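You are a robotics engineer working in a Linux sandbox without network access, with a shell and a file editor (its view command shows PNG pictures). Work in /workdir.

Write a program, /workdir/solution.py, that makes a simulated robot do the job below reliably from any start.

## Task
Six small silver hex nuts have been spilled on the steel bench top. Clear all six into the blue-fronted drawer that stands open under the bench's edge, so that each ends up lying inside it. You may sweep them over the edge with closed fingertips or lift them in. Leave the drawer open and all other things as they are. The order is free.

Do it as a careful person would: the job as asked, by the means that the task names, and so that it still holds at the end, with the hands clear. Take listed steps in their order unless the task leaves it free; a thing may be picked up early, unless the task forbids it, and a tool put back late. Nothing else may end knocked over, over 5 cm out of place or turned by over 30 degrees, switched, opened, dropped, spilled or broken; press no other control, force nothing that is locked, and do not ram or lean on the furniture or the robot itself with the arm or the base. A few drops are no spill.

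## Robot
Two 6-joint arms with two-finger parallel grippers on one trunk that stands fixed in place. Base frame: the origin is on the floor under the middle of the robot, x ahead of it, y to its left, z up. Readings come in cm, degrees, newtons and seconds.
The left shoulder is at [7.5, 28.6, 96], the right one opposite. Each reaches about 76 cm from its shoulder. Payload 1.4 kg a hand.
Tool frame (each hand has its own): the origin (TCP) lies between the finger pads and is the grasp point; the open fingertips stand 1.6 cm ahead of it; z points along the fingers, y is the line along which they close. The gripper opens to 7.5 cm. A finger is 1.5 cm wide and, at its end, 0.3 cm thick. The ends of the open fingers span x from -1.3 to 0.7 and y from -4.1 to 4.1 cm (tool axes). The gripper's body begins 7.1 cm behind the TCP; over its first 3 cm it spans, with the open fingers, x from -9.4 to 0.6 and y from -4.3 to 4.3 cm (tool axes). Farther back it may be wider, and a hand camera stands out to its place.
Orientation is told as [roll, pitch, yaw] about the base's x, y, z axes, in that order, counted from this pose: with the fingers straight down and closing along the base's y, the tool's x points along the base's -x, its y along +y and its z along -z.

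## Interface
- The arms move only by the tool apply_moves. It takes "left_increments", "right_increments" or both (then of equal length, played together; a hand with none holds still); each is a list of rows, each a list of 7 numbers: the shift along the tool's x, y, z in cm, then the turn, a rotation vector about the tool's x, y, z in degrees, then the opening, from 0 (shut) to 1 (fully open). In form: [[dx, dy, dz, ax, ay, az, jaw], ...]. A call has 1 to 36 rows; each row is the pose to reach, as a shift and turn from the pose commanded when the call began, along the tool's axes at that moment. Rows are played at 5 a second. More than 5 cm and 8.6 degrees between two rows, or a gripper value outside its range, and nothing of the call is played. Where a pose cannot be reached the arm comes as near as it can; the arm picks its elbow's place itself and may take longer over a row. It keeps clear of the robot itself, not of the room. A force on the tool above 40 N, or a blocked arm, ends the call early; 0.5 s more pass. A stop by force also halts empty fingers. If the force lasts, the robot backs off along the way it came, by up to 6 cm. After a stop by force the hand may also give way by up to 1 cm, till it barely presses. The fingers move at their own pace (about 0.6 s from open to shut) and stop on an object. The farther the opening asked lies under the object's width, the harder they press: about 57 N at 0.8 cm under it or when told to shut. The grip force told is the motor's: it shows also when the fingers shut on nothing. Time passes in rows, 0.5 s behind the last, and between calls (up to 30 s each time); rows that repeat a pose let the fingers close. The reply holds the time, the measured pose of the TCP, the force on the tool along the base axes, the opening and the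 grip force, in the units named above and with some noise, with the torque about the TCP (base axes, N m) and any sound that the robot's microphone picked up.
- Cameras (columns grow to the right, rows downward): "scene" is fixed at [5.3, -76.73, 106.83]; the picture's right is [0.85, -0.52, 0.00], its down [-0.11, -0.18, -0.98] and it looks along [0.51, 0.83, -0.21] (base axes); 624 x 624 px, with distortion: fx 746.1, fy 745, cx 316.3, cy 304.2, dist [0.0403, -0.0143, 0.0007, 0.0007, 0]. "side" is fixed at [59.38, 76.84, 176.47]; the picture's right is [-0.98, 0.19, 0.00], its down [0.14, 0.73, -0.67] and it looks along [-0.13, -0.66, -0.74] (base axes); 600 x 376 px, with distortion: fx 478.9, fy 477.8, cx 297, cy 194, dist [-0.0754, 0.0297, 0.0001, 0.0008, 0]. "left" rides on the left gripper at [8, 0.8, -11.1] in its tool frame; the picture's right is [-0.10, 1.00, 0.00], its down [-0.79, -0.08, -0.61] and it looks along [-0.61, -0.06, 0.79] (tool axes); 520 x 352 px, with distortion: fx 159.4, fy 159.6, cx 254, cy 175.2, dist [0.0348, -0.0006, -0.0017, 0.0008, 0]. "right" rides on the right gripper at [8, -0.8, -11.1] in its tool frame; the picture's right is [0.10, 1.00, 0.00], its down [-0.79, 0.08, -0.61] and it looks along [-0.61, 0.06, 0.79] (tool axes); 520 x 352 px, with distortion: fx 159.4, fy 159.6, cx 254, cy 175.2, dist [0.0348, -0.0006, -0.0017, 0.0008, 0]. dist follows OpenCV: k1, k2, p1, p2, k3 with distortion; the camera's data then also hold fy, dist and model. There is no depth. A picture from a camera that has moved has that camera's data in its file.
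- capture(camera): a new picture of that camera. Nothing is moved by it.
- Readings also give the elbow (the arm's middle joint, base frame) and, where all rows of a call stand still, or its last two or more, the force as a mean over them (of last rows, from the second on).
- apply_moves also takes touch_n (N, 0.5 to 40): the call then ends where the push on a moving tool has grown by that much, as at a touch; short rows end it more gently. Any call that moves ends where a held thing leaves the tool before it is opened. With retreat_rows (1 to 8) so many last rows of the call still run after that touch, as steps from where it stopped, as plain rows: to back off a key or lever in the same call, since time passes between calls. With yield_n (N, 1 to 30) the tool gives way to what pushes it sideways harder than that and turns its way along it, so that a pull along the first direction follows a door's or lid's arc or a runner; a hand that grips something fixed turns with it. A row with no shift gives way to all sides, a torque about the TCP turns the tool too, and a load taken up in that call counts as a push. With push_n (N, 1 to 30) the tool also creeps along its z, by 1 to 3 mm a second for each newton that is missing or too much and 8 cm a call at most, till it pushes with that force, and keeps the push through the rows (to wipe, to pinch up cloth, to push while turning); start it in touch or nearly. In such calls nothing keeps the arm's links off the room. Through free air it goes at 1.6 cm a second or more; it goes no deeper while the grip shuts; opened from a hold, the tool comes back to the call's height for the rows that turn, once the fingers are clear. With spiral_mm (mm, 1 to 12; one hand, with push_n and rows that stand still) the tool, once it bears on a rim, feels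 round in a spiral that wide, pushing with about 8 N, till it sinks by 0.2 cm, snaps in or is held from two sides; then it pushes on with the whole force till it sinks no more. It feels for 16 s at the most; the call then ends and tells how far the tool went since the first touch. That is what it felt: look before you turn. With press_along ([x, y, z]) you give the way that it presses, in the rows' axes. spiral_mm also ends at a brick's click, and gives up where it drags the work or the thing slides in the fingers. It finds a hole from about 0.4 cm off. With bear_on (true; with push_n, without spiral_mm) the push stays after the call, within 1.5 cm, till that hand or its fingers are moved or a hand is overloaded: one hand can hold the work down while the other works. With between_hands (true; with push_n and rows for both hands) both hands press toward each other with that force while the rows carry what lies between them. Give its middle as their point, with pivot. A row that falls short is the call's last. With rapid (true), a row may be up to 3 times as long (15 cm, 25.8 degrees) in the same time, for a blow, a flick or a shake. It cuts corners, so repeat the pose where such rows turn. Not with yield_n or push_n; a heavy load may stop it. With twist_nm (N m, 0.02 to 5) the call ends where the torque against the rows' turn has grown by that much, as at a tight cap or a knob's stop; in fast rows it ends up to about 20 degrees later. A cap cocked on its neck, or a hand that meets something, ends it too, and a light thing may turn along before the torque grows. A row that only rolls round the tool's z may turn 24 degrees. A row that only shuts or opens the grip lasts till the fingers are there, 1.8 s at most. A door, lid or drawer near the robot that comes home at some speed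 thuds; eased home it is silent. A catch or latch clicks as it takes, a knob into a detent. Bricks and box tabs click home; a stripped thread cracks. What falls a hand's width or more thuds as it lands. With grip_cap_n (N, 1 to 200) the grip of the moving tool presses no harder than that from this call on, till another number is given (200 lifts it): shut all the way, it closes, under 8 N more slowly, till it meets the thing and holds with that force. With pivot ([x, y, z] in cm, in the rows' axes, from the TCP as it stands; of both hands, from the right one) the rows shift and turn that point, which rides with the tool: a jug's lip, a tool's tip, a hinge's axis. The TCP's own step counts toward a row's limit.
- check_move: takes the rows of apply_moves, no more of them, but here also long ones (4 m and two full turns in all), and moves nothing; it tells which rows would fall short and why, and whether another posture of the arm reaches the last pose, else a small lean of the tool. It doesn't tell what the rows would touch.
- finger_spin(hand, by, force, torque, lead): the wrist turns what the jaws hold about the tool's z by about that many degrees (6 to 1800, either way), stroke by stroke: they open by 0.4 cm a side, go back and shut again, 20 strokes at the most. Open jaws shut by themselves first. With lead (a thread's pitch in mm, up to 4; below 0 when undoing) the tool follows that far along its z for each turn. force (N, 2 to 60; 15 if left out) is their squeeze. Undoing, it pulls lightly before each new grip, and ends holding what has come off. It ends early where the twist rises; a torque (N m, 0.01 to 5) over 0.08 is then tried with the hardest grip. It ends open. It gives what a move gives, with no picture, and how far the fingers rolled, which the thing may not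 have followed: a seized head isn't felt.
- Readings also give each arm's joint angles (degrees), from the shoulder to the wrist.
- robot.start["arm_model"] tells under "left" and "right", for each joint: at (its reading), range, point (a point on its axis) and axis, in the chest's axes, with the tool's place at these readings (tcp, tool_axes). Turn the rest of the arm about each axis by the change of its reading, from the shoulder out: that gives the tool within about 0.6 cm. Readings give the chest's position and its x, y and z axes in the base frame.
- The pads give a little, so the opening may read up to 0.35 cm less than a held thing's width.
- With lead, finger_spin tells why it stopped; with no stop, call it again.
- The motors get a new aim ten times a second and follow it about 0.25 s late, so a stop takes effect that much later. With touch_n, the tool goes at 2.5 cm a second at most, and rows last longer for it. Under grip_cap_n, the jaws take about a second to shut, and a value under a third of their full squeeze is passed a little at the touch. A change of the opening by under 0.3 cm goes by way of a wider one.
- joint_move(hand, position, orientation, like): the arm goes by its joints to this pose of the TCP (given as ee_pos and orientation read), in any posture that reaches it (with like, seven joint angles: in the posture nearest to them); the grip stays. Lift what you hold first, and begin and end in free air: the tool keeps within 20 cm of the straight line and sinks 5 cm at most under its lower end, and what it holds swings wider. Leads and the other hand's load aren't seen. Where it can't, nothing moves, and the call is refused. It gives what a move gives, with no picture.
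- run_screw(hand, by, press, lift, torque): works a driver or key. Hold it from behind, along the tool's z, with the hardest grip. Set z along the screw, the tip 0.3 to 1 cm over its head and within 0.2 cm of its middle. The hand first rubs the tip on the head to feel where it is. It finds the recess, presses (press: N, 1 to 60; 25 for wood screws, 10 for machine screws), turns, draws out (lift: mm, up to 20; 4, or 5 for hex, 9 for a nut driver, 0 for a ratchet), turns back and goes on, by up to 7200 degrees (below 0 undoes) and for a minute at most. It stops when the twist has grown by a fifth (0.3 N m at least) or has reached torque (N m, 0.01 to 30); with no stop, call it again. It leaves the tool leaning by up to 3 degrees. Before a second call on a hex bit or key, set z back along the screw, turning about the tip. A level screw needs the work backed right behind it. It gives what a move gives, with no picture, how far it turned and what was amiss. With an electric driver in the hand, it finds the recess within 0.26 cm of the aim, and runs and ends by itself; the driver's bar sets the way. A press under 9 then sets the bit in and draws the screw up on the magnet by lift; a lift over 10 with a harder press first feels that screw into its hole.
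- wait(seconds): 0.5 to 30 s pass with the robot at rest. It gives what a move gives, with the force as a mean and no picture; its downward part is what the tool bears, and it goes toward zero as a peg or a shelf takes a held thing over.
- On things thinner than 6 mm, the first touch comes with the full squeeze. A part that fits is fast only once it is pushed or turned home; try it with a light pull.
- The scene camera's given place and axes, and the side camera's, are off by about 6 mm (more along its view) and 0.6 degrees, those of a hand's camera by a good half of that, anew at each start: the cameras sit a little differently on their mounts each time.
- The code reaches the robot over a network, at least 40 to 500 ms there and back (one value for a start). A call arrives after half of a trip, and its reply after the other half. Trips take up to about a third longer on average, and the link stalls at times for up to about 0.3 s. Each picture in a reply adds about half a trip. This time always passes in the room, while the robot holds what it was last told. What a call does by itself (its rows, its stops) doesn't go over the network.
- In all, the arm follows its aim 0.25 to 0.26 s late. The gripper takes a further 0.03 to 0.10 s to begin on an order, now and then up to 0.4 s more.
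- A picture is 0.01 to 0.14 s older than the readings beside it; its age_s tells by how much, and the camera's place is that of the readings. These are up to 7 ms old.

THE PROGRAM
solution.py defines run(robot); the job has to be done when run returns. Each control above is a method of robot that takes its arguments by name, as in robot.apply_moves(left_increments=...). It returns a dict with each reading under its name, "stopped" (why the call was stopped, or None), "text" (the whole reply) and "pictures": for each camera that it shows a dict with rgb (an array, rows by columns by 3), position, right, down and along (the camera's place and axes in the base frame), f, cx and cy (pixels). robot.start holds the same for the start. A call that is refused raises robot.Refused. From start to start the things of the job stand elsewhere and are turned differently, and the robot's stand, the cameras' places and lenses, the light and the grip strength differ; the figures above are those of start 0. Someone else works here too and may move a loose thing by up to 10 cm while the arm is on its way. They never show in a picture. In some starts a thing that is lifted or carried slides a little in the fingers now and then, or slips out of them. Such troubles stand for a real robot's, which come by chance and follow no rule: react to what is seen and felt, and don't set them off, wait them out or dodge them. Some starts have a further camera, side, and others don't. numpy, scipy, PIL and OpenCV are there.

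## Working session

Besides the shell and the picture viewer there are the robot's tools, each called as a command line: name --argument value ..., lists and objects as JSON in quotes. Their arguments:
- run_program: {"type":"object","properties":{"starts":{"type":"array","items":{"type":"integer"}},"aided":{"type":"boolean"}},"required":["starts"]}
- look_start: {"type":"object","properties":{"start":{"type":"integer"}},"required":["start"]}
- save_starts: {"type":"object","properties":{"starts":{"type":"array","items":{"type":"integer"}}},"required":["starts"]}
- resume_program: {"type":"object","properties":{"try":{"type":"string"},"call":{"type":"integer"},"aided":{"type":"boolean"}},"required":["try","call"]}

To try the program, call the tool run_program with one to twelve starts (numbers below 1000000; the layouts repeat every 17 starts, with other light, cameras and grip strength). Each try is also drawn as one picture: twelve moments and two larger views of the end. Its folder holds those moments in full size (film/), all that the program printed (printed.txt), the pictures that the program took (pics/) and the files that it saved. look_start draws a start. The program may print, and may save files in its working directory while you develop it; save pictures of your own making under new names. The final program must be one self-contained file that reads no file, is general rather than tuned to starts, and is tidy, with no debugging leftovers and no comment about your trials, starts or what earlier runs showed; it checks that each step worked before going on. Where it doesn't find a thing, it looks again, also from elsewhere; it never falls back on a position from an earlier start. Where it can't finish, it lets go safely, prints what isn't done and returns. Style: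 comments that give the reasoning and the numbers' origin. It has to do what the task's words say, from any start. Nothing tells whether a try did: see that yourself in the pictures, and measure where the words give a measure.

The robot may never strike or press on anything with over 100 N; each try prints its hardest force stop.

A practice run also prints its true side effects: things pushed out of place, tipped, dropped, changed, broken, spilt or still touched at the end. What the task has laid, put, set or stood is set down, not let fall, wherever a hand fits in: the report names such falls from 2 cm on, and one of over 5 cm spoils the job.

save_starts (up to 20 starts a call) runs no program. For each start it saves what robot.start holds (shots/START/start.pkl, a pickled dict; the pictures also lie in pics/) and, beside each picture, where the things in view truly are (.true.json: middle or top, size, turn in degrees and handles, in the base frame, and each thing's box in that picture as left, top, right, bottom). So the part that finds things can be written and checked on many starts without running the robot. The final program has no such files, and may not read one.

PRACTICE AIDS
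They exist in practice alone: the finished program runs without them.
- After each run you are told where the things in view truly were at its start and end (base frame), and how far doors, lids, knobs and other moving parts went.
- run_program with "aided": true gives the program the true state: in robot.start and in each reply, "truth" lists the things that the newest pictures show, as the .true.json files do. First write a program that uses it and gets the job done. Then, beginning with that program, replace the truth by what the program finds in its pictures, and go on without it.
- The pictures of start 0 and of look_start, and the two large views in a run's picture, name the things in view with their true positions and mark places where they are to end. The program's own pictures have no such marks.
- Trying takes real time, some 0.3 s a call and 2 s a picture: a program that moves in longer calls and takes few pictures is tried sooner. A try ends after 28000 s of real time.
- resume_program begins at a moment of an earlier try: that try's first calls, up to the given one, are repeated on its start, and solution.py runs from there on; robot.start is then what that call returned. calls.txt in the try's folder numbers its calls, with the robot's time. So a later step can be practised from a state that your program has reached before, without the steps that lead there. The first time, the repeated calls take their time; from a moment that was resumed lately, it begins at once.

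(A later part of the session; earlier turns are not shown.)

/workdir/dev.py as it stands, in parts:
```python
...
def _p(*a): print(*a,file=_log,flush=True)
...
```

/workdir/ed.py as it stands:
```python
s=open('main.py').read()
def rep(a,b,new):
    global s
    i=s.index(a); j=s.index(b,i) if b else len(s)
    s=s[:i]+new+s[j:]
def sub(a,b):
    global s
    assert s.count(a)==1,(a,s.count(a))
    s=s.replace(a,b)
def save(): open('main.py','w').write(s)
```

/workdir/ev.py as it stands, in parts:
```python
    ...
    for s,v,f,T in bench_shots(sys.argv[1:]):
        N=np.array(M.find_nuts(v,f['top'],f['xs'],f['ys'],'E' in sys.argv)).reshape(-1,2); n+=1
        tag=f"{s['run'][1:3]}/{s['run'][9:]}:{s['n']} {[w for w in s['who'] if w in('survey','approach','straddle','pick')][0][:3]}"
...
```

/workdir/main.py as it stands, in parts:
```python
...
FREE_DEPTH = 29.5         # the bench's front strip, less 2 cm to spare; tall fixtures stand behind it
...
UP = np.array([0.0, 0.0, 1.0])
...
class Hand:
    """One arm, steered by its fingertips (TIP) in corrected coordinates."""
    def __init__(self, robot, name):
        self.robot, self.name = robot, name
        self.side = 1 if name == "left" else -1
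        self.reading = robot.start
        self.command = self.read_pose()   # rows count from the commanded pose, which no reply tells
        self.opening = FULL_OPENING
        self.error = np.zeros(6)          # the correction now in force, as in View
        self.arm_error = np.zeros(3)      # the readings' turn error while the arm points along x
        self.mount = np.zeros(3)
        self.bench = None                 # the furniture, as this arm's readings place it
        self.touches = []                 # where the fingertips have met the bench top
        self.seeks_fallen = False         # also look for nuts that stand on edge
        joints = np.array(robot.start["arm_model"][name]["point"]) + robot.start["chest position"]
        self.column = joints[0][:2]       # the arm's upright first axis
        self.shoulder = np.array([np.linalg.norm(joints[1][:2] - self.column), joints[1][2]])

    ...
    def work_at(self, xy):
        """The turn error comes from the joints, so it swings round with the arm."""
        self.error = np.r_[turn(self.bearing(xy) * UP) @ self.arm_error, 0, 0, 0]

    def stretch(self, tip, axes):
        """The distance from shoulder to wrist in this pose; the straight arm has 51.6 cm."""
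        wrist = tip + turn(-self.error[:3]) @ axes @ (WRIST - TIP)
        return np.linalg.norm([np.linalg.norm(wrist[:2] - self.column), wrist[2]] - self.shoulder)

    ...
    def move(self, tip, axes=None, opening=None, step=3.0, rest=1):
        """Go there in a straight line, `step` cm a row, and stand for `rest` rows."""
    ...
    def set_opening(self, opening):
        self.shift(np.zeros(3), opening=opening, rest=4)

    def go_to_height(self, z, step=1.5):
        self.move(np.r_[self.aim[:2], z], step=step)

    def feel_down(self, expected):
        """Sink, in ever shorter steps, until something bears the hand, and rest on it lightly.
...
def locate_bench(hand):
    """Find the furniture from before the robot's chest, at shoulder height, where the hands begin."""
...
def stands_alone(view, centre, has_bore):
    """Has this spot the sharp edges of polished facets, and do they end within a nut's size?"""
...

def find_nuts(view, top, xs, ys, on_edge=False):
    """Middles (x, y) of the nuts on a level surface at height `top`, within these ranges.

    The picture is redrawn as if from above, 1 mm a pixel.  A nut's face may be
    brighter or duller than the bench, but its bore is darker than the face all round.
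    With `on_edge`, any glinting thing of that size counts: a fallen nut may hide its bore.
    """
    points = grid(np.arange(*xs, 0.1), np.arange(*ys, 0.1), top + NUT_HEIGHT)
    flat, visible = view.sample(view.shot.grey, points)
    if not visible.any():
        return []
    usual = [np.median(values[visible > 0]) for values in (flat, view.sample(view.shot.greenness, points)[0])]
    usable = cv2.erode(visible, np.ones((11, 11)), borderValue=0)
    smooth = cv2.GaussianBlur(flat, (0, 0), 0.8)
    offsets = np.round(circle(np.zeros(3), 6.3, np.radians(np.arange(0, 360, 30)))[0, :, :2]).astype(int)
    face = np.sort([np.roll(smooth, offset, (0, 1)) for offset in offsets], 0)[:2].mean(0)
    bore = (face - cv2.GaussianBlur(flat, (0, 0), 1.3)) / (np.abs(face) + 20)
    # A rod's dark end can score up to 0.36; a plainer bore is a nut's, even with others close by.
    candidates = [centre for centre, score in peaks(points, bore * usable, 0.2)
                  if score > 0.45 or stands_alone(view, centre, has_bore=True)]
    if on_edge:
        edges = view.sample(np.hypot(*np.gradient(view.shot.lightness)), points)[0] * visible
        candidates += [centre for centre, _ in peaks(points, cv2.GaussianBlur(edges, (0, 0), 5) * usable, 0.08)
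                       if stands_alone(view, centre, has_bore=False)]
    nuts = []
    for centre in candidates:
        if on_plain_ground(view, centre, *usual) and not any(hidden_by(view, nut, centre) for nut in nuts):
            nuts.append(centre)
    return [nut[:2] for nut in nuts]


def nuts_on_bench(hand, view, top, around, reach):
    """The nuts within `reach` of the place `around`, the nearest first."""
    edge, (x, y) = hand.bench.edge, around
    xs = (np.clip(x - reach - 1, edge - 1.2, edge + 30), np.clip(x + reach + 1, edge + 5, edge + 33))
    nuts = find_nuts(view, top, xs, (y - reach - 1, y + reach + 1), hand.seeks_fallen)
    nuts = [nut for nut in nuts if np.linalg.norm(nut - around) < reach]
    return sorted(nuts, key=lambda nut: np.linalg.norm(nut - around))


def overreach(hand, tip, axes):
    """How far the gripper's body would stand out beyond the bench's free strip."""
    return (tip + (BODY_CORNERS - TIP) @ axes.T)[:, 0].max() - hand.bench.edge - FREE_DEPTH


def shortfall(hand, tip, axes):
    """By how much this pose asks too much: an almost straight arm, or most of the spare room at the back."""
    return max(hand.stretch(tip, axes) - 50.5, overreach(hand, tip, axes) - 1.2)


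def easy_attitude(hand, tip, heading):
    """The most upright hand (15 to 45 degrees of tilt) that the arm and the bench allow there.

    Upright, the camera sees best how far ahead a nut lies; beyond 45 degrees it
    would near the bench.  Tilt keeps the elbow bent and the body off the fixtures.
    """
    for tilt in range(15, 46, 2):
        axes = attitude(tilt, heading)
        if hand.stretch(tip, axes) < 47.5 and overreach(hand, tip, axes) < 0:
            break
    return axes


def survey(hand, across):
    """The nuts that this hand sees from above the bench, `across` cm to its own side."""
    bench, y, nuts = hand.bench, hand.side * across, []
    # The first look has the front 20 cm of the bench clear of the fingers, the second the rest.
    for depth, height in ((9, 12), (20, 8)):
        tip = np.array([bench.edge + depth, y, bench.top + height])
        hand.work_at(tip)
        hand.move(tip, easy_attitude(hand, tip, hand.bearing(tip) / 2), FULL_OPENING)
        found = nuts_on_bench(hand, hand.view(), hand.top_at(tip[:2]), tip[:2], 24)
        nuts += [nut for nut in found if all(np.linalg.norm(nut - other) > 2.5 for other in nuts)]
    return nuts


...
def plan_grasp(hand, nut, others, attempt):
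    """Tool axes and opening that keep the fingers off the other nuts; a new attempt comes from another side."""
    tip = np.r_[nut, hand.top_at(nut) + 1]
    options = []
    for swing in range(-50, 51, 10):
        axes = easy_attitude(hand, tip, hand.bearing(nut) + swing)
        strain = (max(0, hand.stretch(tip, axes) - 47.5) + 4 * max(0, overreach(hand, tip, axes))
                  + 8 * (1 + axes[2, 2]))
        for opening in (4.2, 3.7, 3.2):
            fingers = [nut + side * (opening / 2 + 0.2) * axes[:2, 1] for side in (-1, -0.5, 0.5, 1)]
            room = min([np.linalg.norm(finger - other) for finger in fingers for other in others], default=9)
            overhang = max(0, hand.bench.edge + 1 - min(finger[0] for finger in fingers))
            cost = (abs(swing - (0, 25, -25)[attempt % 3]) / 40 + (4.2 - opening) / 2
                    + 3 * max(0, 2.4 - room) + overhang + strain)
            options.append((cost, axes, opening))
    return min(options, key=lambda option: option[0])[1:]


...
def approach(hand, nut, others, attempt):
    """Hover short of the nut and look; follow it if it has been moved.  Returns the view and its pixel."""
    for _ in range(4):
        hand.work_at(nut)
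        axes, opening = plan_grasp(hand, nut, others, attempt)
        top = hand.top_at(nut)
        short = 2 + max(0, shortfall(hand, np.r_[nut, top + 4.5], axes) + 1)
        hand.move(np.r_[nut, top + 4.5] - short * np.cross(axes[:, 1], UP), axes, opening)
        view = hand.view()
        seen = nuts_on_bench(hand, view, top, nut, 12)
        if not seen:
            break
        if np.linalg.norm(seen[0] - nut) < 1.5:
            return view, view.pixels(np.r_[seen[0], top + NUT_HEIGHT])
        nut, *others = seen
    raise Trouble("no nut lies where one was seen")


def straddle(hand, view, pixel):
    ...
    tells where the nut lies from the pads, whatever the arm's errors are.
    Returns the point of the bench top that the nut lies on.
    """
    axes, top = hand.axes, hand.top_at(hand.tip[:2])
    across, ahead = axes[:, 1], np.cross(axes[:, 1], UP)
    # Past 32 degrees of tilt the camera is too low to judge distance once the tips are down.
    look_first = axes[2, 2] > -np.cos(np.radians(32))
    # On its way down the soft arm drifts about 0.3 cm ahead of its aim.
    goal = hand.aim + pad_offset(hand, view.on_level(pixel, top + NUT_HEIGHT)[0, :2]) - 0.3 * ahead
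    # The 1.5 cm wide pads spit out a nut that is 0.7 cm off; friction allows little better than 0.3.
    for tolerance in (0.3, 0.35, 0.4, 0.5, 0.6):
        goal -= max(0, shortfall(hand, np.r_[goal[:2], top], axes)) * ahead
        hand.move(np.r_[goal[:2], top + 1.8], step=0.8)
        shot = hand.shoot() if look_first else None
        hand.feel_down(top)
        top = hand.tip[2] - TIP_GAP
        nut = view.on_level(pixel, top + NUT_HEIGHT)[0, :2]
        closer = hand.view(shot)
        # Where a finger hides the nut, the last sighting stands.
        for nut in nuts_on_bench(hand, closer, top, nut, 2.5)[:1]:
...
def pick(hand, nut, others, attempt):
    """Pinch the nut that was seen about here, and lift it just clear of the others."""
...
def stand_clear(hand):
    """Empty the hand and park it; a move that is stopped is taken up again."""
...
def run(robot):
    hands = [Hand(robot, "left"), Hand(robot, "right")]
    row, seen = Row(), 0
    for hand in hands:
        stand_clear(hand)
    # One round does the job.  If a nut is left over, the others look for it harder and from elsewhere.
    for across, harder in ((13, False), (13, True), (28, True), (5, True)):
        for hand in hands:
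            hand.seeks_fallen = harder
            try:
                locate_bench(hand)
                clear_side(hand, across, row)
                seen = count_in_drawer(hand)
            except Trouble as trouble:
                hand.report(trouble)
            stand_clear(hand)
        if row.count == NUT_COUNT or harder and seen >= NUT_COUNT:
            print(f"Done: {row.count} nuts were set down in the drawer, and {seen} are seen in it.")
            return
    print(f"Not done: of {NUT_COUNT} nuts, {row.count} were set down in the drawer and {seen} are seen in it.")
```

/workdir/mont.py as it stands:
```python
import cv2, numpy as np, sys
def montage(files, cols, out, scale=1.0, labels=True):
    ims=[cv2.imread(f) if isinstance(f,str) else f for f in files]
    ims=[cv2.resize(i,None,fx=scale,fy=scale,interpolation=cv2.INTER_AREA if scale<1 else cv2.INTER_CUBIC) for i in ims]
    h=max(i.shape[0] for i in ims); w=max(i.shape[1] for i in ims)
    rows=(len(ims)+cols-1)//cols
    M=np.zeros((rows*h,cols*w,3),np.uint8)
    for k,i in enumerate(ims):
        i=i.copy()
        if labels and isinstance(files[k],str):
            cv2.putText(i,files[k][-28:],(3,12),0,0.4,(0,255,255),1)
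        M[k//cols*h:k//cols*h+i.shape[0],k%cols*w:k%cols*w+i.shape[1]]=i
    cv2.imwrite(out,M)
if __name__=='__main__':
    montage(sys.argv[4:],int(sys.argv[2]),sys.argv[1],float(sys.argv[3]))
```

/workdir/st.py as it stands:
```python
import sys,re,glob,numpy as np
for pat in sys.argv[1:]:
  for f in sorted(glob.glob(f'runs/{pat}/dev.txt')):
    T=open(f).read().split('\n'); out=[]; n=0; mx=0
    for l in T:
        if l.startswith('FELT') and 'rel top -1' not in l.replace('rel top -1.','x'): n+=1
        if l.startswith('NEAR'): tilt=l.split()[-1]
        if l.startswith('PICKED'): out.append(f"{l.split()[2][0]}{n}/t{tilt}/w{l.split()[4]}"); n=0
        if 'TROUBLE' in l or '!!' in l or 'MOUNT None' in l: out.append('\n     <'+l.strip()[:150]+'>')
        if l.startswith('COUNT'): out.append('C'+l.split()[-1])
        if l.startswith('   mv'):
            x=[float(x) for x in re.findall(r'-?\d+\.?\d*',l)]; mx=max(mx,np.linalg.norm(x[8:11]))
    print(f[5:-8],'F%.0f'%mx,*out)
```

View /workdir/v/a.png

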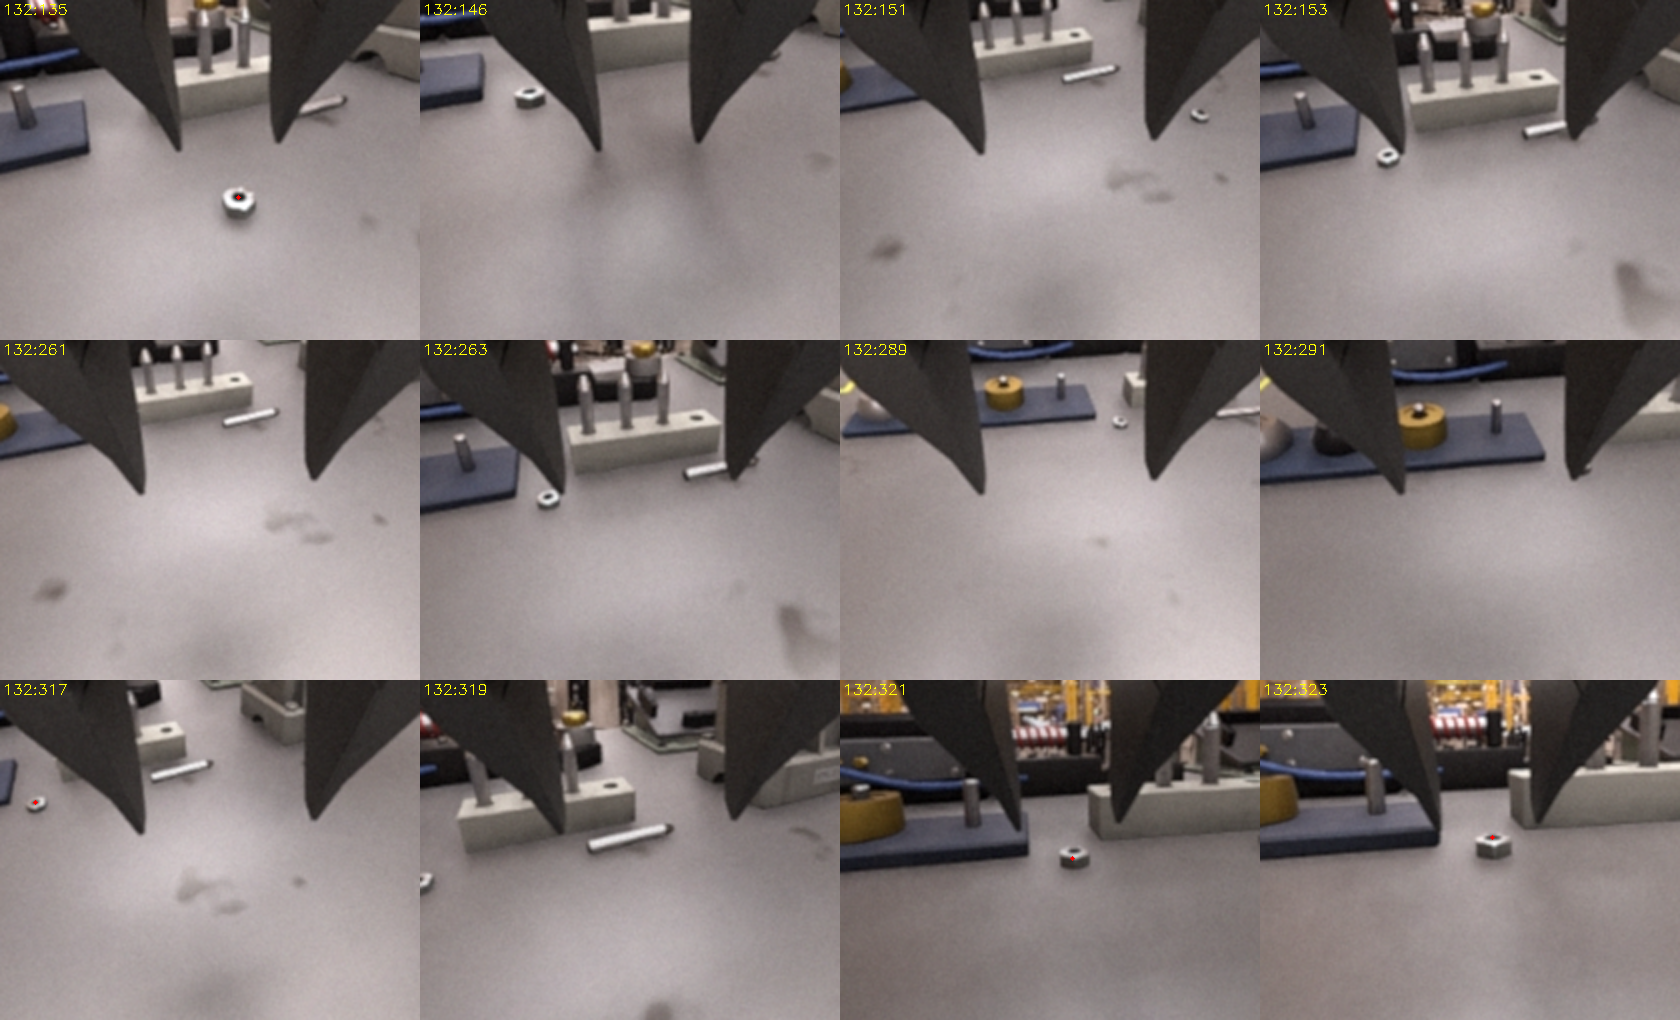

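```bash
cd /workdir && cp main.py main_v2.py && cat > e.py <<'E'
from ed import *
sub('''        self.seeks_fallen = False         # also look for nuts that stand on edge''',
    '''        self.looks_harder = False         # also for nuts on edge, and between the fixtures''')
sub('hand.seeks_fallen = harder','hand.looks_harder = harder')
rep('def nuts_on_bench','def overreach','''def nuts_on_bench(hand, view, top, around, reach):
    """The nuts within `reach` of the place `around`, the nearest first."""
    edge, (x, y) = hand.bench.edge, around
    # Far nuts can seem 3 cm farther than they are, and one may have been moved 10 cm back.
    back = edge + FREE_DEPTH + 3.5
    xs = (np.clip(x - reach - 1, edge - 1.2, back - 3),
          np.clip(x + reach + 1, edge + 5, back + 8 if hand.looks_harder else back))
    nuts = find_nuts(view, top, xs, (y - reach - 1, y + reach + 1), back if hand.looks_harder else None)
    nuts = [nut for nut in nuts if np.linalg.norm(nut - around) < reach]
    return sorted(nuts, key=lambda nut: np.linalg.norm(nut - around))


''')
sub('def find_nuts(view, top, xs, ys, on_edge=False):','def find_nuts(view, top, xs, ys, bare_until=None):')
sub('''    With `on_edge`, any glinting thing of that size counts: a fallen nut may hide its bore.''',
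    '''    Up to x = `bare_until`, any glinting thing of that size counts: a nut on edge may hide its bore.''')
sub('''    if on_edge:
''','''    if bare_until is not None:
''')
sub('''                       if stands_alone(view, centre, has_bore=False)]''','''                       if centre[0] < bare_until and stands_alone(view, centre, has_bore=False)]''')
rep('def shortfall','def easy_attitude','''def shortfall(hand, tip, axes):
    """How far this pose lies beyond an arm that is 1 cm short of straight."""
    return hand.stretch(tip, axes) - 50.6


''')
sub('''    # The first look has the front 20 cm of the bench clear of the fingers, the second the rest.
    for depth, height in ((9, 12), (20, 8)):
''','''    # These looks have the bench clear of the fingers as far back as 20, 30 and 40 cm.
    for depth, height in ((9, 12), (20, 8), (25, 9))[:3 if hand.looks_harder else 2]:
''')
sub('''        strain = (max(0, hand.stretch(tip, axes) - 47.5) + 4 * max(0, overreach(hand, tip, axes))
                  + 8 * (1 + axes[2, 2]))
''','''        beyond = shortfall(hand, tip, axes)
        strain = (max(0, beyond + 3) + 10 * max(0, beyond) + 4 * max(0, overreach(hand, tip, axes))
                  + 8 * (1 + axes[2, 2]))
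''')
sub('''        if hand.stretch(tip, axes) < 47.5 and overreach(hand, tip, axes) < 0:''','''        if shortfall(hand, tip, axes) < -3 and overreach(hand, tip, axes) < 0:''')
sub('''        short = 2 + max(0, shortfall(hand, np.r_[nut, top + 4.5], axes) + 1)
        hand.move(np.r_[nut, top + 4.5] - short * np.cross(axes[:, 1], UP), axes, opening)
''','''        above = np.r_[nut, top + 4.5]
        short = 2 + max(0, shortfall(hand, above, axes) + 1, overreach(hand, above, axes) - 1)
        hand.move(above - short * np.cross(axes[:, 1], UP), axes, opening)
''')
sub(''' - 0.3 * ahead
''',''' - 0.3 * ahead
    # Until that touch the distance is unsure, so the first one is made short of the fixtures.
    goal -= max(0, overreach(hand, goal, axes)) * ahead
''')
save()
E
python3 e.py; sed -i "s/'E' in sys.argv))/(s['bench']['edge']+33 if 'E' in sys.argv else None)))/" ev.py
cat > exp2.py <<'E'

_real=run
def run(robot):
    hands={n:Hand(robot,n) for n in ("left","right")}
    for h in hands.values(): stand_clear(h)
    for name,hand in hands.items():
        locate_bench(hand); b=hand.bench
        key=(round(b.edge/5)*5,round(b.middle/5)*5); done=[]
        for depth,dy,*more in CASES[key][name]:
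            for attempt in range(3):
              try:
                nuts=survey(hand,13)
                c=[n for n in nuts if hand.side*n[1]>-5 and 1<n[0]-b.edge<28 and all(np.linalg.norm(n-d)>3.5 for d in done)]
                if not c: break
                nut=min(c,key=lambda n:n[0]); pick(hand,nut,[n for n in nuts if n is not nut],0)
                xy=np.array([b.edge+depth,b.middle+dy]); hand.work_at(xy)
                axes=easy_attitude(hand,np.r_[xy,b.top],more[0] if more else 0)
                hand.move(np.r_[min(xy[0],b.edge+22),xy[1],b.top+5],axes); hand.move(np.r_[xy,b.top+4],step=1); hand.feel_down(b.top)
                hand.set_opening(2.8); hand.go_to_height(b.top+5); hand.move(np.r_[min(xy[0],b.edge+22),xy[1],b.top+5],step=1); done.append(xy); break
              except Trouble as e: _p('EXPT',e); hand.set_opening(3.5); hand.go_to_height(b.top+5)
        stand_clear(hand)
    robot.start={**robot.start,**hand.reading}
    _p('REAL',_S['n'])
    cmd={n:h.command for n,h in hands.items()}; init=Hand.__init__
    def again(s,r,n): init(s,r,n); s.command=cmd[n]
    Hand.__init__=again
    _real(robot)
E
cat > cases.py <<'E'

CASES={(35,0):dict(left=[(30.5,11),(1,20),(15,36)],right=[(34.5,-6,5),(28.5,-21),(14,-37)]),
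       (35,5):dict(left=[(32.5,18.5),(27,2.5),(12,8),(12,10.3)],right=[(33,-7,10),(28,-15)]),
       (40,-5):dict(left=[(29,11,-10),(27.5,24)],right=[(30.5,-6,10),(27.5,-22),(10,-8),(12.2,-8)]),
       (35,-5):dict(left=[(31,17),(1,10)],right=[(36,-6,5),(0.8,-14),(28,-30)])}
E
cat main.py exp2.py cases.py dev.py > solution.py; python3 -c "import solution"
```

```text
(no output)
```

run_program --starts '[11,2,0,7]' --aided true

```text
start 11: the program ran to its end; ended at 1195 s after 726 calls; force stops 0; side effects: none; picture: runs/019_start11/film.png
truly, at the start (base frame, cm): nut middle [37.7, -4.4, 82.4], turned -28.0 degrees; left bench drawer top [45.0, 0.0, 66.4], turned -90.0 degrees; nut middle [59.0, -8.5, 82.4], turned -16.0 degrees; nut middle [41.9, -9.3, 82.4], turned -49.0 degrees; nut middle [58.0, 9.4, 82.4], turned 34.0 degrees; nut middle [57.1, 3.9, 82.4], turned 120.0 degrees; nut middle [49.1, 14.2, 82.4], turned -137.0 degrees; tape measure middle [33.0, -14.0, 69.7], turned -70.0 degrees; left bench drawer middle [35.6, 0.0, 70.0], slid to 16.0 (shut 0.0, open 38.0); socket middle [44.0, -12.0, 67.8], turned -90.0 degrees; flat screwdriver middle [39.0, 12.0, 67.9], turned -93.0 degrees; torch middle [54.0, -13.0, 68.6], turned -80.0 degrees; locating pin middle [65.4, 2.5, 82.6], turned -176.0 degrees; pliers middle [47.2, 11.8, 67.2], turned -85.0 degrees; engine block middle [73.0, -21.0, 89.0], turned -86.0 degrees; locating pin middle [71.0, 6.6, 86.8], turned -90.0 degrees
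truly, at the end (base frame, cm): nut middle [30.5, 5.9, 66.8], turned -85.0 degrees; left bench drawer top [45.0, 0.0, 66.4], turned -90.0 degrees; nut middle [63.7, -21.5, 82.4], turned -41.0 degrees; nut middle [30.6, -7.6, 66.8], turned 7.0 degrees; nut middle [30.4, 9.0, 66.8], turned -28.0 degrees; nut middle [30.6, 11.6, 66.8], turned 29.0 degrees; nut middle [30.4, 2.5, 66.8], turned 160.0 degrees; tape measure middle [33.0, -14.0, 69.7], turned -70.0 degrees; flat screwdriver middle [39.0, 12.0, 67.9], turned -93.0 degrees; socket middle [44.0, -12.0, 67.8], turned -90.0 degrees; pliers middle [47.3, 11.8, 67.2], turned -85.0 degrees
truly, parts that move: left bench drawer slides from 0 (shut) to 380 (open) mm: 160 at the start, 159.8 to 160 on the way, 159.9 at the end; cradle lock lever turns from 0 (shut) to 80 (open) degrees: 0 at the start, 0 to 0 on the way, 0 at the end
right hand: no nut lies where one was seen
right hand: no nut lies where one was seen
right hand: no nut lies where one was seen
right hand: no nut lies where one was seen
right hand: no nut lies where one was seen
right hand: no nut lies where one was seen
right hand: no nut lies where one was seen
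right hand: no nut lies where one was seen
right hand: no nut lies where one was seen
right hand: no nut lies where one was seen
right hand: no nut lies where one was seen
right hand: no nut lies where one was seen
Not done: of 6 nuts, 5 were set down in the drawer and 5 are seen in it.

start 2: the program ran to its end; ended at 1769 s after 1490 calls; force stops 1, the hardest at 40 N; side effects: none; picture: runs/019_start2/film.png
truly, at the start (base frame, cm): nut middle [46.2, 6.4, 82.4], turned -4.0 degrees; nut middle [53.7, -10.7, 82.4], turned -7.0 degrees; nut middle [45.7, 17.5, 82.4], turned 36.0 degrees; nut middle [45.9, -5.3, 82.4], turned -135.0 degrees; nut middle [50.9, 7.1, 82.4], turned 136.0 degrees; nut middle [57.9, 8.1, 82.4], turned 150.0 degrees; tape measure middle [33.0, -9.0, 69.7], turned -70.0 degrees; left bench drawer middle [35.6, 5.0, 70.0], slid to 16.0 (shut 0.0, open 38.0); flat screwdriver middle [39.0, 17.0, 67.9], turned -93.0 degrees; locating pin middle [65.4, 7.5, 82.6], turned -176.0 degrees; locating pin middle [71.0, 15.4, 86.8], turned -90.0 degrees; locating pin middle [71.0, 11.6, 86.8], turned -90.0 degrees; locating pin middle [71.0, 19.1, 86.8], turned -90.0 degrees; engine block middle [73.0, -16.0, 89.0], turned -86.0 degrees; pin block middle [71.0, 13.5, 83.7], turned -90.0 degrees
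truly, at the end (base frame, cm): nut middle [62.0, 6.6, 82.4], turned 27.0 degrees; nut middle [30.4, -2.5, 66.8], turned 61.0 degrees; nut middle [30.2, 10.9, 66.8], turned -27.0 degrees; nut middle [69.4, -3.0, 82.4], turned 114.0 degrees; nut middle [30.2, 16.6, 66.8], turned 150.0 degrees; nut middle [30.2, 13.2, 66.8], turned 90.0 degrees; flat screwdriver middle [39.0, 17.0, 67.9], turned -93.0 degrees; tape measure middle [33.0, -9.0, 69.7], turned -70.0 degrees; left bench drawer middle [35.6, 5.0, 70.0], slid to 15.99 (shut 0.0, open 38.0)
truly, parts that move: left bench drawer slides from 0 (shut) to 380 (open) mm: 160 at the start, 159.9 to 160 on the way, 159.9 at the end; cradle lock lever turns from 0 (shut) to 80 (open) degrees: 0 at the start, 0 to 0 on the way, 0 at the end; fixture cradle turns from 0 (shut) to 45 (open) degrees: -0 at the start, -0 to -0 on the way, -0 at the end
left hand: no nut lies where one was seen
left hand: no nut lies where one was seen
left hand: no nut lies where one was seen
right hand: no nut lies where one was seen
left hand: the fingers could not be set round the nut
left hand: the fingers could not be set round the nut
left hand: the fingers could not be set round the nut
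left hand: the fingers could not be set round the nut
left hand: the fingers could not be set round the nut
left hand: the fingers did not shut on a nut
right hand: no surface was felt where one was seen
right hand: stopped in row 4 (right hand): the force on the tool passed its limit at 40 N (the readings are from after the stop); the commanded pose is now the measured one
right hand: the fingers could not be set round the nut
left hand: no nut lies where one was seen
left hand: no nut lies where one was seen
left hand: no nut lies where one was seen
left hand: no nut lies where one was seen
left hand: no nut lies where one was seen
left hand: no nut lies where one was seen
left hand: no nut lies where one was seen
right hand: the fingers did not shut on a nut
right hand: the fingers did not shut on a nut
right hand: the fingers could not be set round the nut
Not done: of 6 nuts, 4 were set down in the drawer and 4 are seen in it.

start 0: the program ran to its end; ended at 1873 s after 1178 calls; force stops 0; side effects: none; picture: runs/019_start0/film.png
truly, at the start (base frame, cm): nut middle [64.1, -14.6, 82.4], turned 67.0 degrees; left bench drawer top [50.0, -5.0, 66.4], turned -90.0 degrees; nut middle [63.3, -26.8, 82.4], turned 128.0 degrees; nut middle [53.4, -16.4, 82.4], turned 39.0 degrees; nut middle [56.7, -9.6, 82.4], turned -60.0 degrees; nut middle [47.2, 5.3, 82.4], turned 145.0 degrees; nut middle [51.7, 9.6, 82.4], turned 152.0 degrees; left bench drawer middle [40.6, -5.0, 70.0], slid to 16.0 (shut 0.0, open 38.0); tape measure middle [38.0, -19.0, 69.7], turned -70.0 degrees; flat screwdriver middle [44.0, 7.0, 67.9], turned -93.0 degrees; pliers middle [52.2, 6.8, 67.2], turned -85.0 degrees; socket middle [49.0, -17.0, 67.8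], turned -90.0 degrees
truly, at the end (base frame, cm): nut middle [35.5, -11.7, 66.8], turned 132.0 degrees; left bench drawer top [50.0, -5.0, 66.4], turned -90.0 degrees; nut middle [35.6, -8.7, 66.8], turned -152.0 degrees; nut middle [35.9, -1.7, 66.8], turned 86.0 degrees; nut middle [35.7, -5.8, 66.8], turned 3.0 degrees; nut middle [35.4, 4.2, 66.8], turned 95.0 degrees; nut middle [35.4, 7.5, 66.8], turned 92.0 degrees; tape measure middle [38.0, -19.0, 69.7], turned -70.0 degrees; socket middle [49.0, -17.0, 67.8], turned -90.0 degrees; left bench drawer middle [40.6, -5.0, 70.0], slid to 15.98 (shut 0.0, open 38.0); flat screwdriver middle [44.0, 7.0, 67.9], turned -93.0 degrees
truly, parts that move: left bench drawer slides from 0 (shut) to 380 (open) mm: 160 at the start, 159.8 to 160 on the way, 159.8 at the end; cradle lock lever turns from 0 (shut) to 80 (open) degrees: 0 at the start, 0 to 0 on the way, 0 at the end
left hand: the fingers could not be set round the nut
left hand: the fingers could not be set round the nut
left hand: the fingers could not be set round the nut
right hand: the fingers could not be set round the nut
left hand: the fingers could not be set round the nut
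left hand: the fingers could not be set round the nut
left hand: the fingers could not be set round the nut
left hand: the fingers could not be set round the nut
Done: 6 nuts were set down in the drawer, and 6 are seen in it.

start 7: the program ran to its end; ended at 2408 s after 1576 calls; force stops 0; side effects: none; picture: runs/019_start7/film.png
truly, at the start (base frame, cm): nut middle [48.4, 0.1, 82.4], turned 171.0 degrees; left bench drawer top [45.0, -5.0, 66.4], turned -90.0 degrees; nut middle [48.3, -13.4, 82.4], turned 17.0 degrees; nut middle [56.5, -3.8, 82.4], turned 174.0 degrees; nut middle [41.6, -11.0, 82.4], turned -74.0 degrees; nut middle [50.7, -9.3, 82.4], turned 39.0 degrees; nut middle [49.7, 7.7, 82.4], turned -120.0 degrees; left bench drawer middle [35.6, -5.0, 70.0], slid to 16.0 (shut 0.0, open 38.0); tape measure middle [33.0, -19.0, 69.7], turned -70.0 degrees; socket middle [44.0, -17.0, 67.8], turned -90.0 degrees; flat screwdriver middle [39.0, 7.0, 67.9], turned -93.0 degrees
truly, at the end (base frame, cm): nut middle [70.9, -10.3, 82.4], turned -177.0 degrees; left bench drawer top [45.0, -5.0, 66.4], turned -90.0 degrees; nut middle [64.0, -35.3, 82.4], turned -1.0 degrees; nut middle [30.2, -8.4, 66.8], turned -125.0 degrees; nut middle [30.3, -4.8, 66.8], turned -30.0 degrees; nut middle [30.0, -11.3, 66.8], turned 89.0 degrees; nut middle [70.8, 12.3, 82.4], turned -90.0 degrees; tape measure middle [33.0, -19.0, 69.7], turned -70.0 degrees; socket middle [44.0, -17.0, 67.8], turned -90.0 degrees; left bench drawer middle [35.5, -5.0, 70.0], slid to 16.01 (shut 0.0, open 38.0); flat screwdriver middle [39.0, 7.0, 67.9], turned -93.0 degrees
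truly, parts that move: left bench drawer slides from 0 (shut) to 380 (open) mm: 160 at the start, 159.9 to 160.1 on the way, 160.1 at the end; cradle lock lever turns from 0 (shut) to 80 (open) degrees: 0 at the start, 0 to 0 on the way, 0 at the end
left hand: the fingers did not shut on a nut
left hand: no nut lies where one was seen
left hand: no surface was felt where one was seen
left hand: no nut lies where one was seen
left hand: the fingers could not be set round the nut
left hand: the fingers could not be set round the nut
right hand: the fingers could not be set round the nut
right hand: the fingers could not be set round the nut
right hand: the fingers could not be set round the nut
left hand: the fingers could not be set round the nut
left hand: the fingers could not be set round the nut
left hand: the fingers could not be set round the nut
right hand: the fingers could not be set round the nut
right hand: the fingers could not be set round the nut
right hand: the fingers could not be set round the nut
left hand: the fingers could not be set round the nut
left hand: no nut lies where one was seen
left hand: the fingers could not be set round the nut
right hand: no nut lies where one was seen
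right hand: the fingers could not be set round the nut
right hand: the fingers could not be set round the nut
Not done: of 6 nuts, 3 were set down in the drawer and 3 are seen in it.
```

```bash
cd /workdir && cp main.py solution.py; sed -i "s/if l.startswith('COUNT')/if l.startswith('REAL'): out.append('\\\\n  '+l)\n        if l.startswith('COUNT')/" st.py; python3 st.py '019*'
```

```text
019_start0 F18 l2/t16/w1.51 
     <!! 43 None ['left hand out of reach, approached as far as the arm can: row 7 (row 7: the arm is stretched; short by 1.1 cm and 0.0 degrees)']> 
     <!! 63 None ['left hand out of reach, approached as far as the arm can: row 6 (row 6: the arm is stretched; short by 0.8 cm and 0.0 degrees)']> l3/t18/w1.53 r2/t16/w1.72 r3/t28/w1.74 r3/t40/w1.51 
  REAL 246 l3/t44/w1.51 
     <!! 333 None ['left hand out of reach, approached as far as the arm can: row 3 (row 3: the arm is stretched; short by 0.7 cm and 0.0 degrees)']> 
     <!! 380 None ['left hand out of reach, approached as far as the arm can: row 1 (row 1: the arm is stretched; short by 0.8 cm and 0.0 degrees)']> 
     <pick TROUBLE 380 the fingers could not be set round the nut> 
     <!! 381 None ['left hand out of reach, approached as far as the arm can: row 2 (row 2: the arm is stretched; short by 1.2 cm and 0.0 degrees)']> 
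     <pick TROUBLE 438 the fingers could not be set round the nut> 
     <pick TROUBLE 498 the fingers could not be set round the nut> C1 r16/t16/w1.72 r2/t36/w1.51 r2/t45/w1.74 
     <pick TROUBLE 726 the fingers could not be set round the nut> r10/t45/w1.51 C5 
     <pick TROUBLE 893 the fingers could not be set round the nut> 
     <pick TROUBLE 953 the fingers could not be set round the nut> 
     <pick TROUBLE 1012 the fingers could not be set round the nut> 
     <!! 1013 None ['left hand out of reach, approached as far as the arm can: row 1 (row 1: the arm is stretched; short by 0.5 cm and 0.0 degrees)']> C5 C5 
     <pick TROUBLE 1117 the fingers could not be set round the nut> 
     <!! 1118 None ['left hand out of reach, approached as far as the arm can: row 1 (row 1: the arm is stretched; short by 0.8 cm and 0.0 degrees)']> l21/t46/w1.51 C6 C6
019_start11 F13 l1/t16/w1.72 l2/t16/w1.52 l2/t30/w1.76 r3/t16/w1.72 
     <!! 154 None ['right hand out of reach, approached as far as the arm can: row 12 (row 12: the arm is stretched; short by 0.4 cm and 0.0 degrees)']> r3/t33/w1.72 
  REAL 216 l3/t16/w1.52 l2/t32/w1.52 l2/t45/w1.52 C3 
     <pick TROUBLE 403 no nut lies where one was seen> 
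     <pick TROUBLE 410 no nut lies where one was seen> 
     <pick TROUBLE 417 no nut lies where one was seen> C3 C3 
     <pick TROUBLE 456 no nut lies where one was seen> r4/t46/w1.72 
     <pick TROUBLE 545 no nut lies where one was seen> 
     <pick TROUBLE 554 no nut lies where one was seen> C4 l1/t16/w1.68 C5 
     <pick TROUBLE 638 no nut lies where one was seen> 
     <pick TROUBLE 647 no nut lies where one was seen> 
     <pick TROUBLE 656 no nut lies where one was seen> C5 C5 
     <pick TROUBLE 697 no nut lies where one was seen> 
     <pick TROUBLE 706 no nut lies where one was seen> 
     <pick TROUBLE 715 no nut lies where one was seen> C5
019_start2 F17 
     <MOUNT None> l2/t16/w1.52 l2/t16/w1.72 l3/t18/w1.68 l2/t30/w1.52 
     <MOUNT None> r2/t16/w1.52 
     <!! 211 None ['right hand out of reach, approached as far as the arm can: row 12 (row 12: the arm is stretched; short by 0.9 cm and 0.0 degrees)']> r3/t18/w1.72 
  REAL 262 l3/t16/w1.52 l1/t16/w1.52 
     <pick TROUBLE 371 no nut lies where one was seen> 
     <pick TROUBLE 382 no nut lies where one was seen> 
     <pick TROUBLE 395 no nut lies where one was seen> C2 
     <pick TROUBLE 416 no nut lies where one was seen> r2/t44/w1.72 C3 
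     <pick TROUBLE 558 the fingers could not be set round the nut> 
     <pick TROUBLE 640 the fingers could not be set round the nut> l12/t46/w1.52 
     <pick TROUBLE 785 the fingers could not be set round the nut> 
     <pick TROUBLE 870 the fingers could not be set round the nut> 
     <pick TROUBLE 954 the fingers could not be set round the nut> 
     <pick TROUBLE 1022 the fingers did not shut on a nut> 
     <!! 1023 None ['left hand out of reach, approached as far as the arm can: row 3 (row 3: the arm is stretched; short by 0.7 cm and 0.0 degrees)']> C4 
     <pick TROUBLE 1075 no surface was felt where one was seen> 
     <!! 1094 None ['right hand out of reach, approached as far as the arm can: row 7 (row 7: the arm is stretched; short by 0.3 cm and 0.0 degrees)']> 
     <!! 1118 stopped in row 4 (right hand): the force on the tool passed its limit at 40 N (the readings are from after the stop); the commanded pose is no> 
     <pick TROUBLE 1118 stopped in row 4 (right hand): the force on the tool passed its limit at 40 N (the readings are from after the stop); the commanded > 
     <pick TROUBLE 1189 the fingers could not be set round the nut> C4 
     <pick TROUBLE 1214 no nut lies where one was seen> 
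     <pick TROUBLE 1223 no nut lies where one was seen> 
     <pick TROUBLE 1232 no nut lies where one was seen> 
     <pick TROUBLE 1241 no nut lies where one was seen> C4 C4 
     <pick TROUBLE 1282 no nut lies where one was seen> 
     <pick TROUBLE 1291 no nut lies where one was seen> 
     <pick TROUBLE 1300 no nut lies where one was seen> C4 
     <pick TROUBLE 1383 the fingers did not shut on a nut> 
     <pick TROUBLE 1414 the fingers did not shut on a nut> 
     <pick TROUBLE 1479 the fingers could not be set round the nut> C4
019_start7 F17 
     <pick TROUBLE 40 the fingers did not shut on a nut> l4/t16/w1.74 l3/t30/w1.72 r2/t15/w1.51 
     <!! 179 None ['right hand out of reach, approached as far as the arm can: row 3 (row 3: the arm is stretched; short by 0.8 cm and 0.0 degrees)']> r2/t14/w1.69 r2/t14/w1.53 
  REAL 248 C0 r2/t15/w1.67 r1/t28/w1.74 C2 
     <pick TROUBLE 397 the fingers did not shut on a nut> 
     <pick TROUBLE 406 no nut lies where one was seen> 
     <!! 437 None ['left hand out of reach, approached as far as the arm can: row 4 (row 4: the arm is stretched; short by 1.3 cm and 0.0 degrees)']> 
     <pick TROUBLE 452 no surface was felt where one was seen> 
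     <pick TROUBLE 461 no nut lies where one was seen> 
     <pick TROUBLE 531 the fingers could not be set round the nut> 
     <pick TROUBLE 599 the fingers could not be set round the nut> C2 
     <pick TROUBLE 681 the fingers could not be set round the nut> 
     <pick TROUBLE 743 the fingers could not be set round the nut> 
     <pick TROUBLE 805 the fingers could not be set round the nut> C2 
     <pick TROUBLE 890 the fingers could not be set round the nut> 
     <pick TROUBLE 959 the fingers could not be set round the nut> 
     <pick TROUBLE 1027 the fingers could not be set round the nut> C2 r46/t14/w1.53 
     <pick TROUBLE 1155 the fingers could not be set round the nut> 
     <pick TROUBLE 1215 the fingers could not be set round the nut> 
     <pick TROUBLE 1277 the fingers could not be set round the nut> C3 
     <pick TROUBLE 1354 the fingers could not be set round the nut> 
     <pick TROUBLE 1363 no nut lies where one was seen> 
     <pick TROUBLE 1424 the fingers could not be set round the nut> C3 
     <pick TROUBLE 1449 no nut lies where one was seen> 
     <pick TROUBLE 1509 the fingers could not be set round the nut> 
     <pick TROUBLE 1565 the fingers could not be set round the nut> C3
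```

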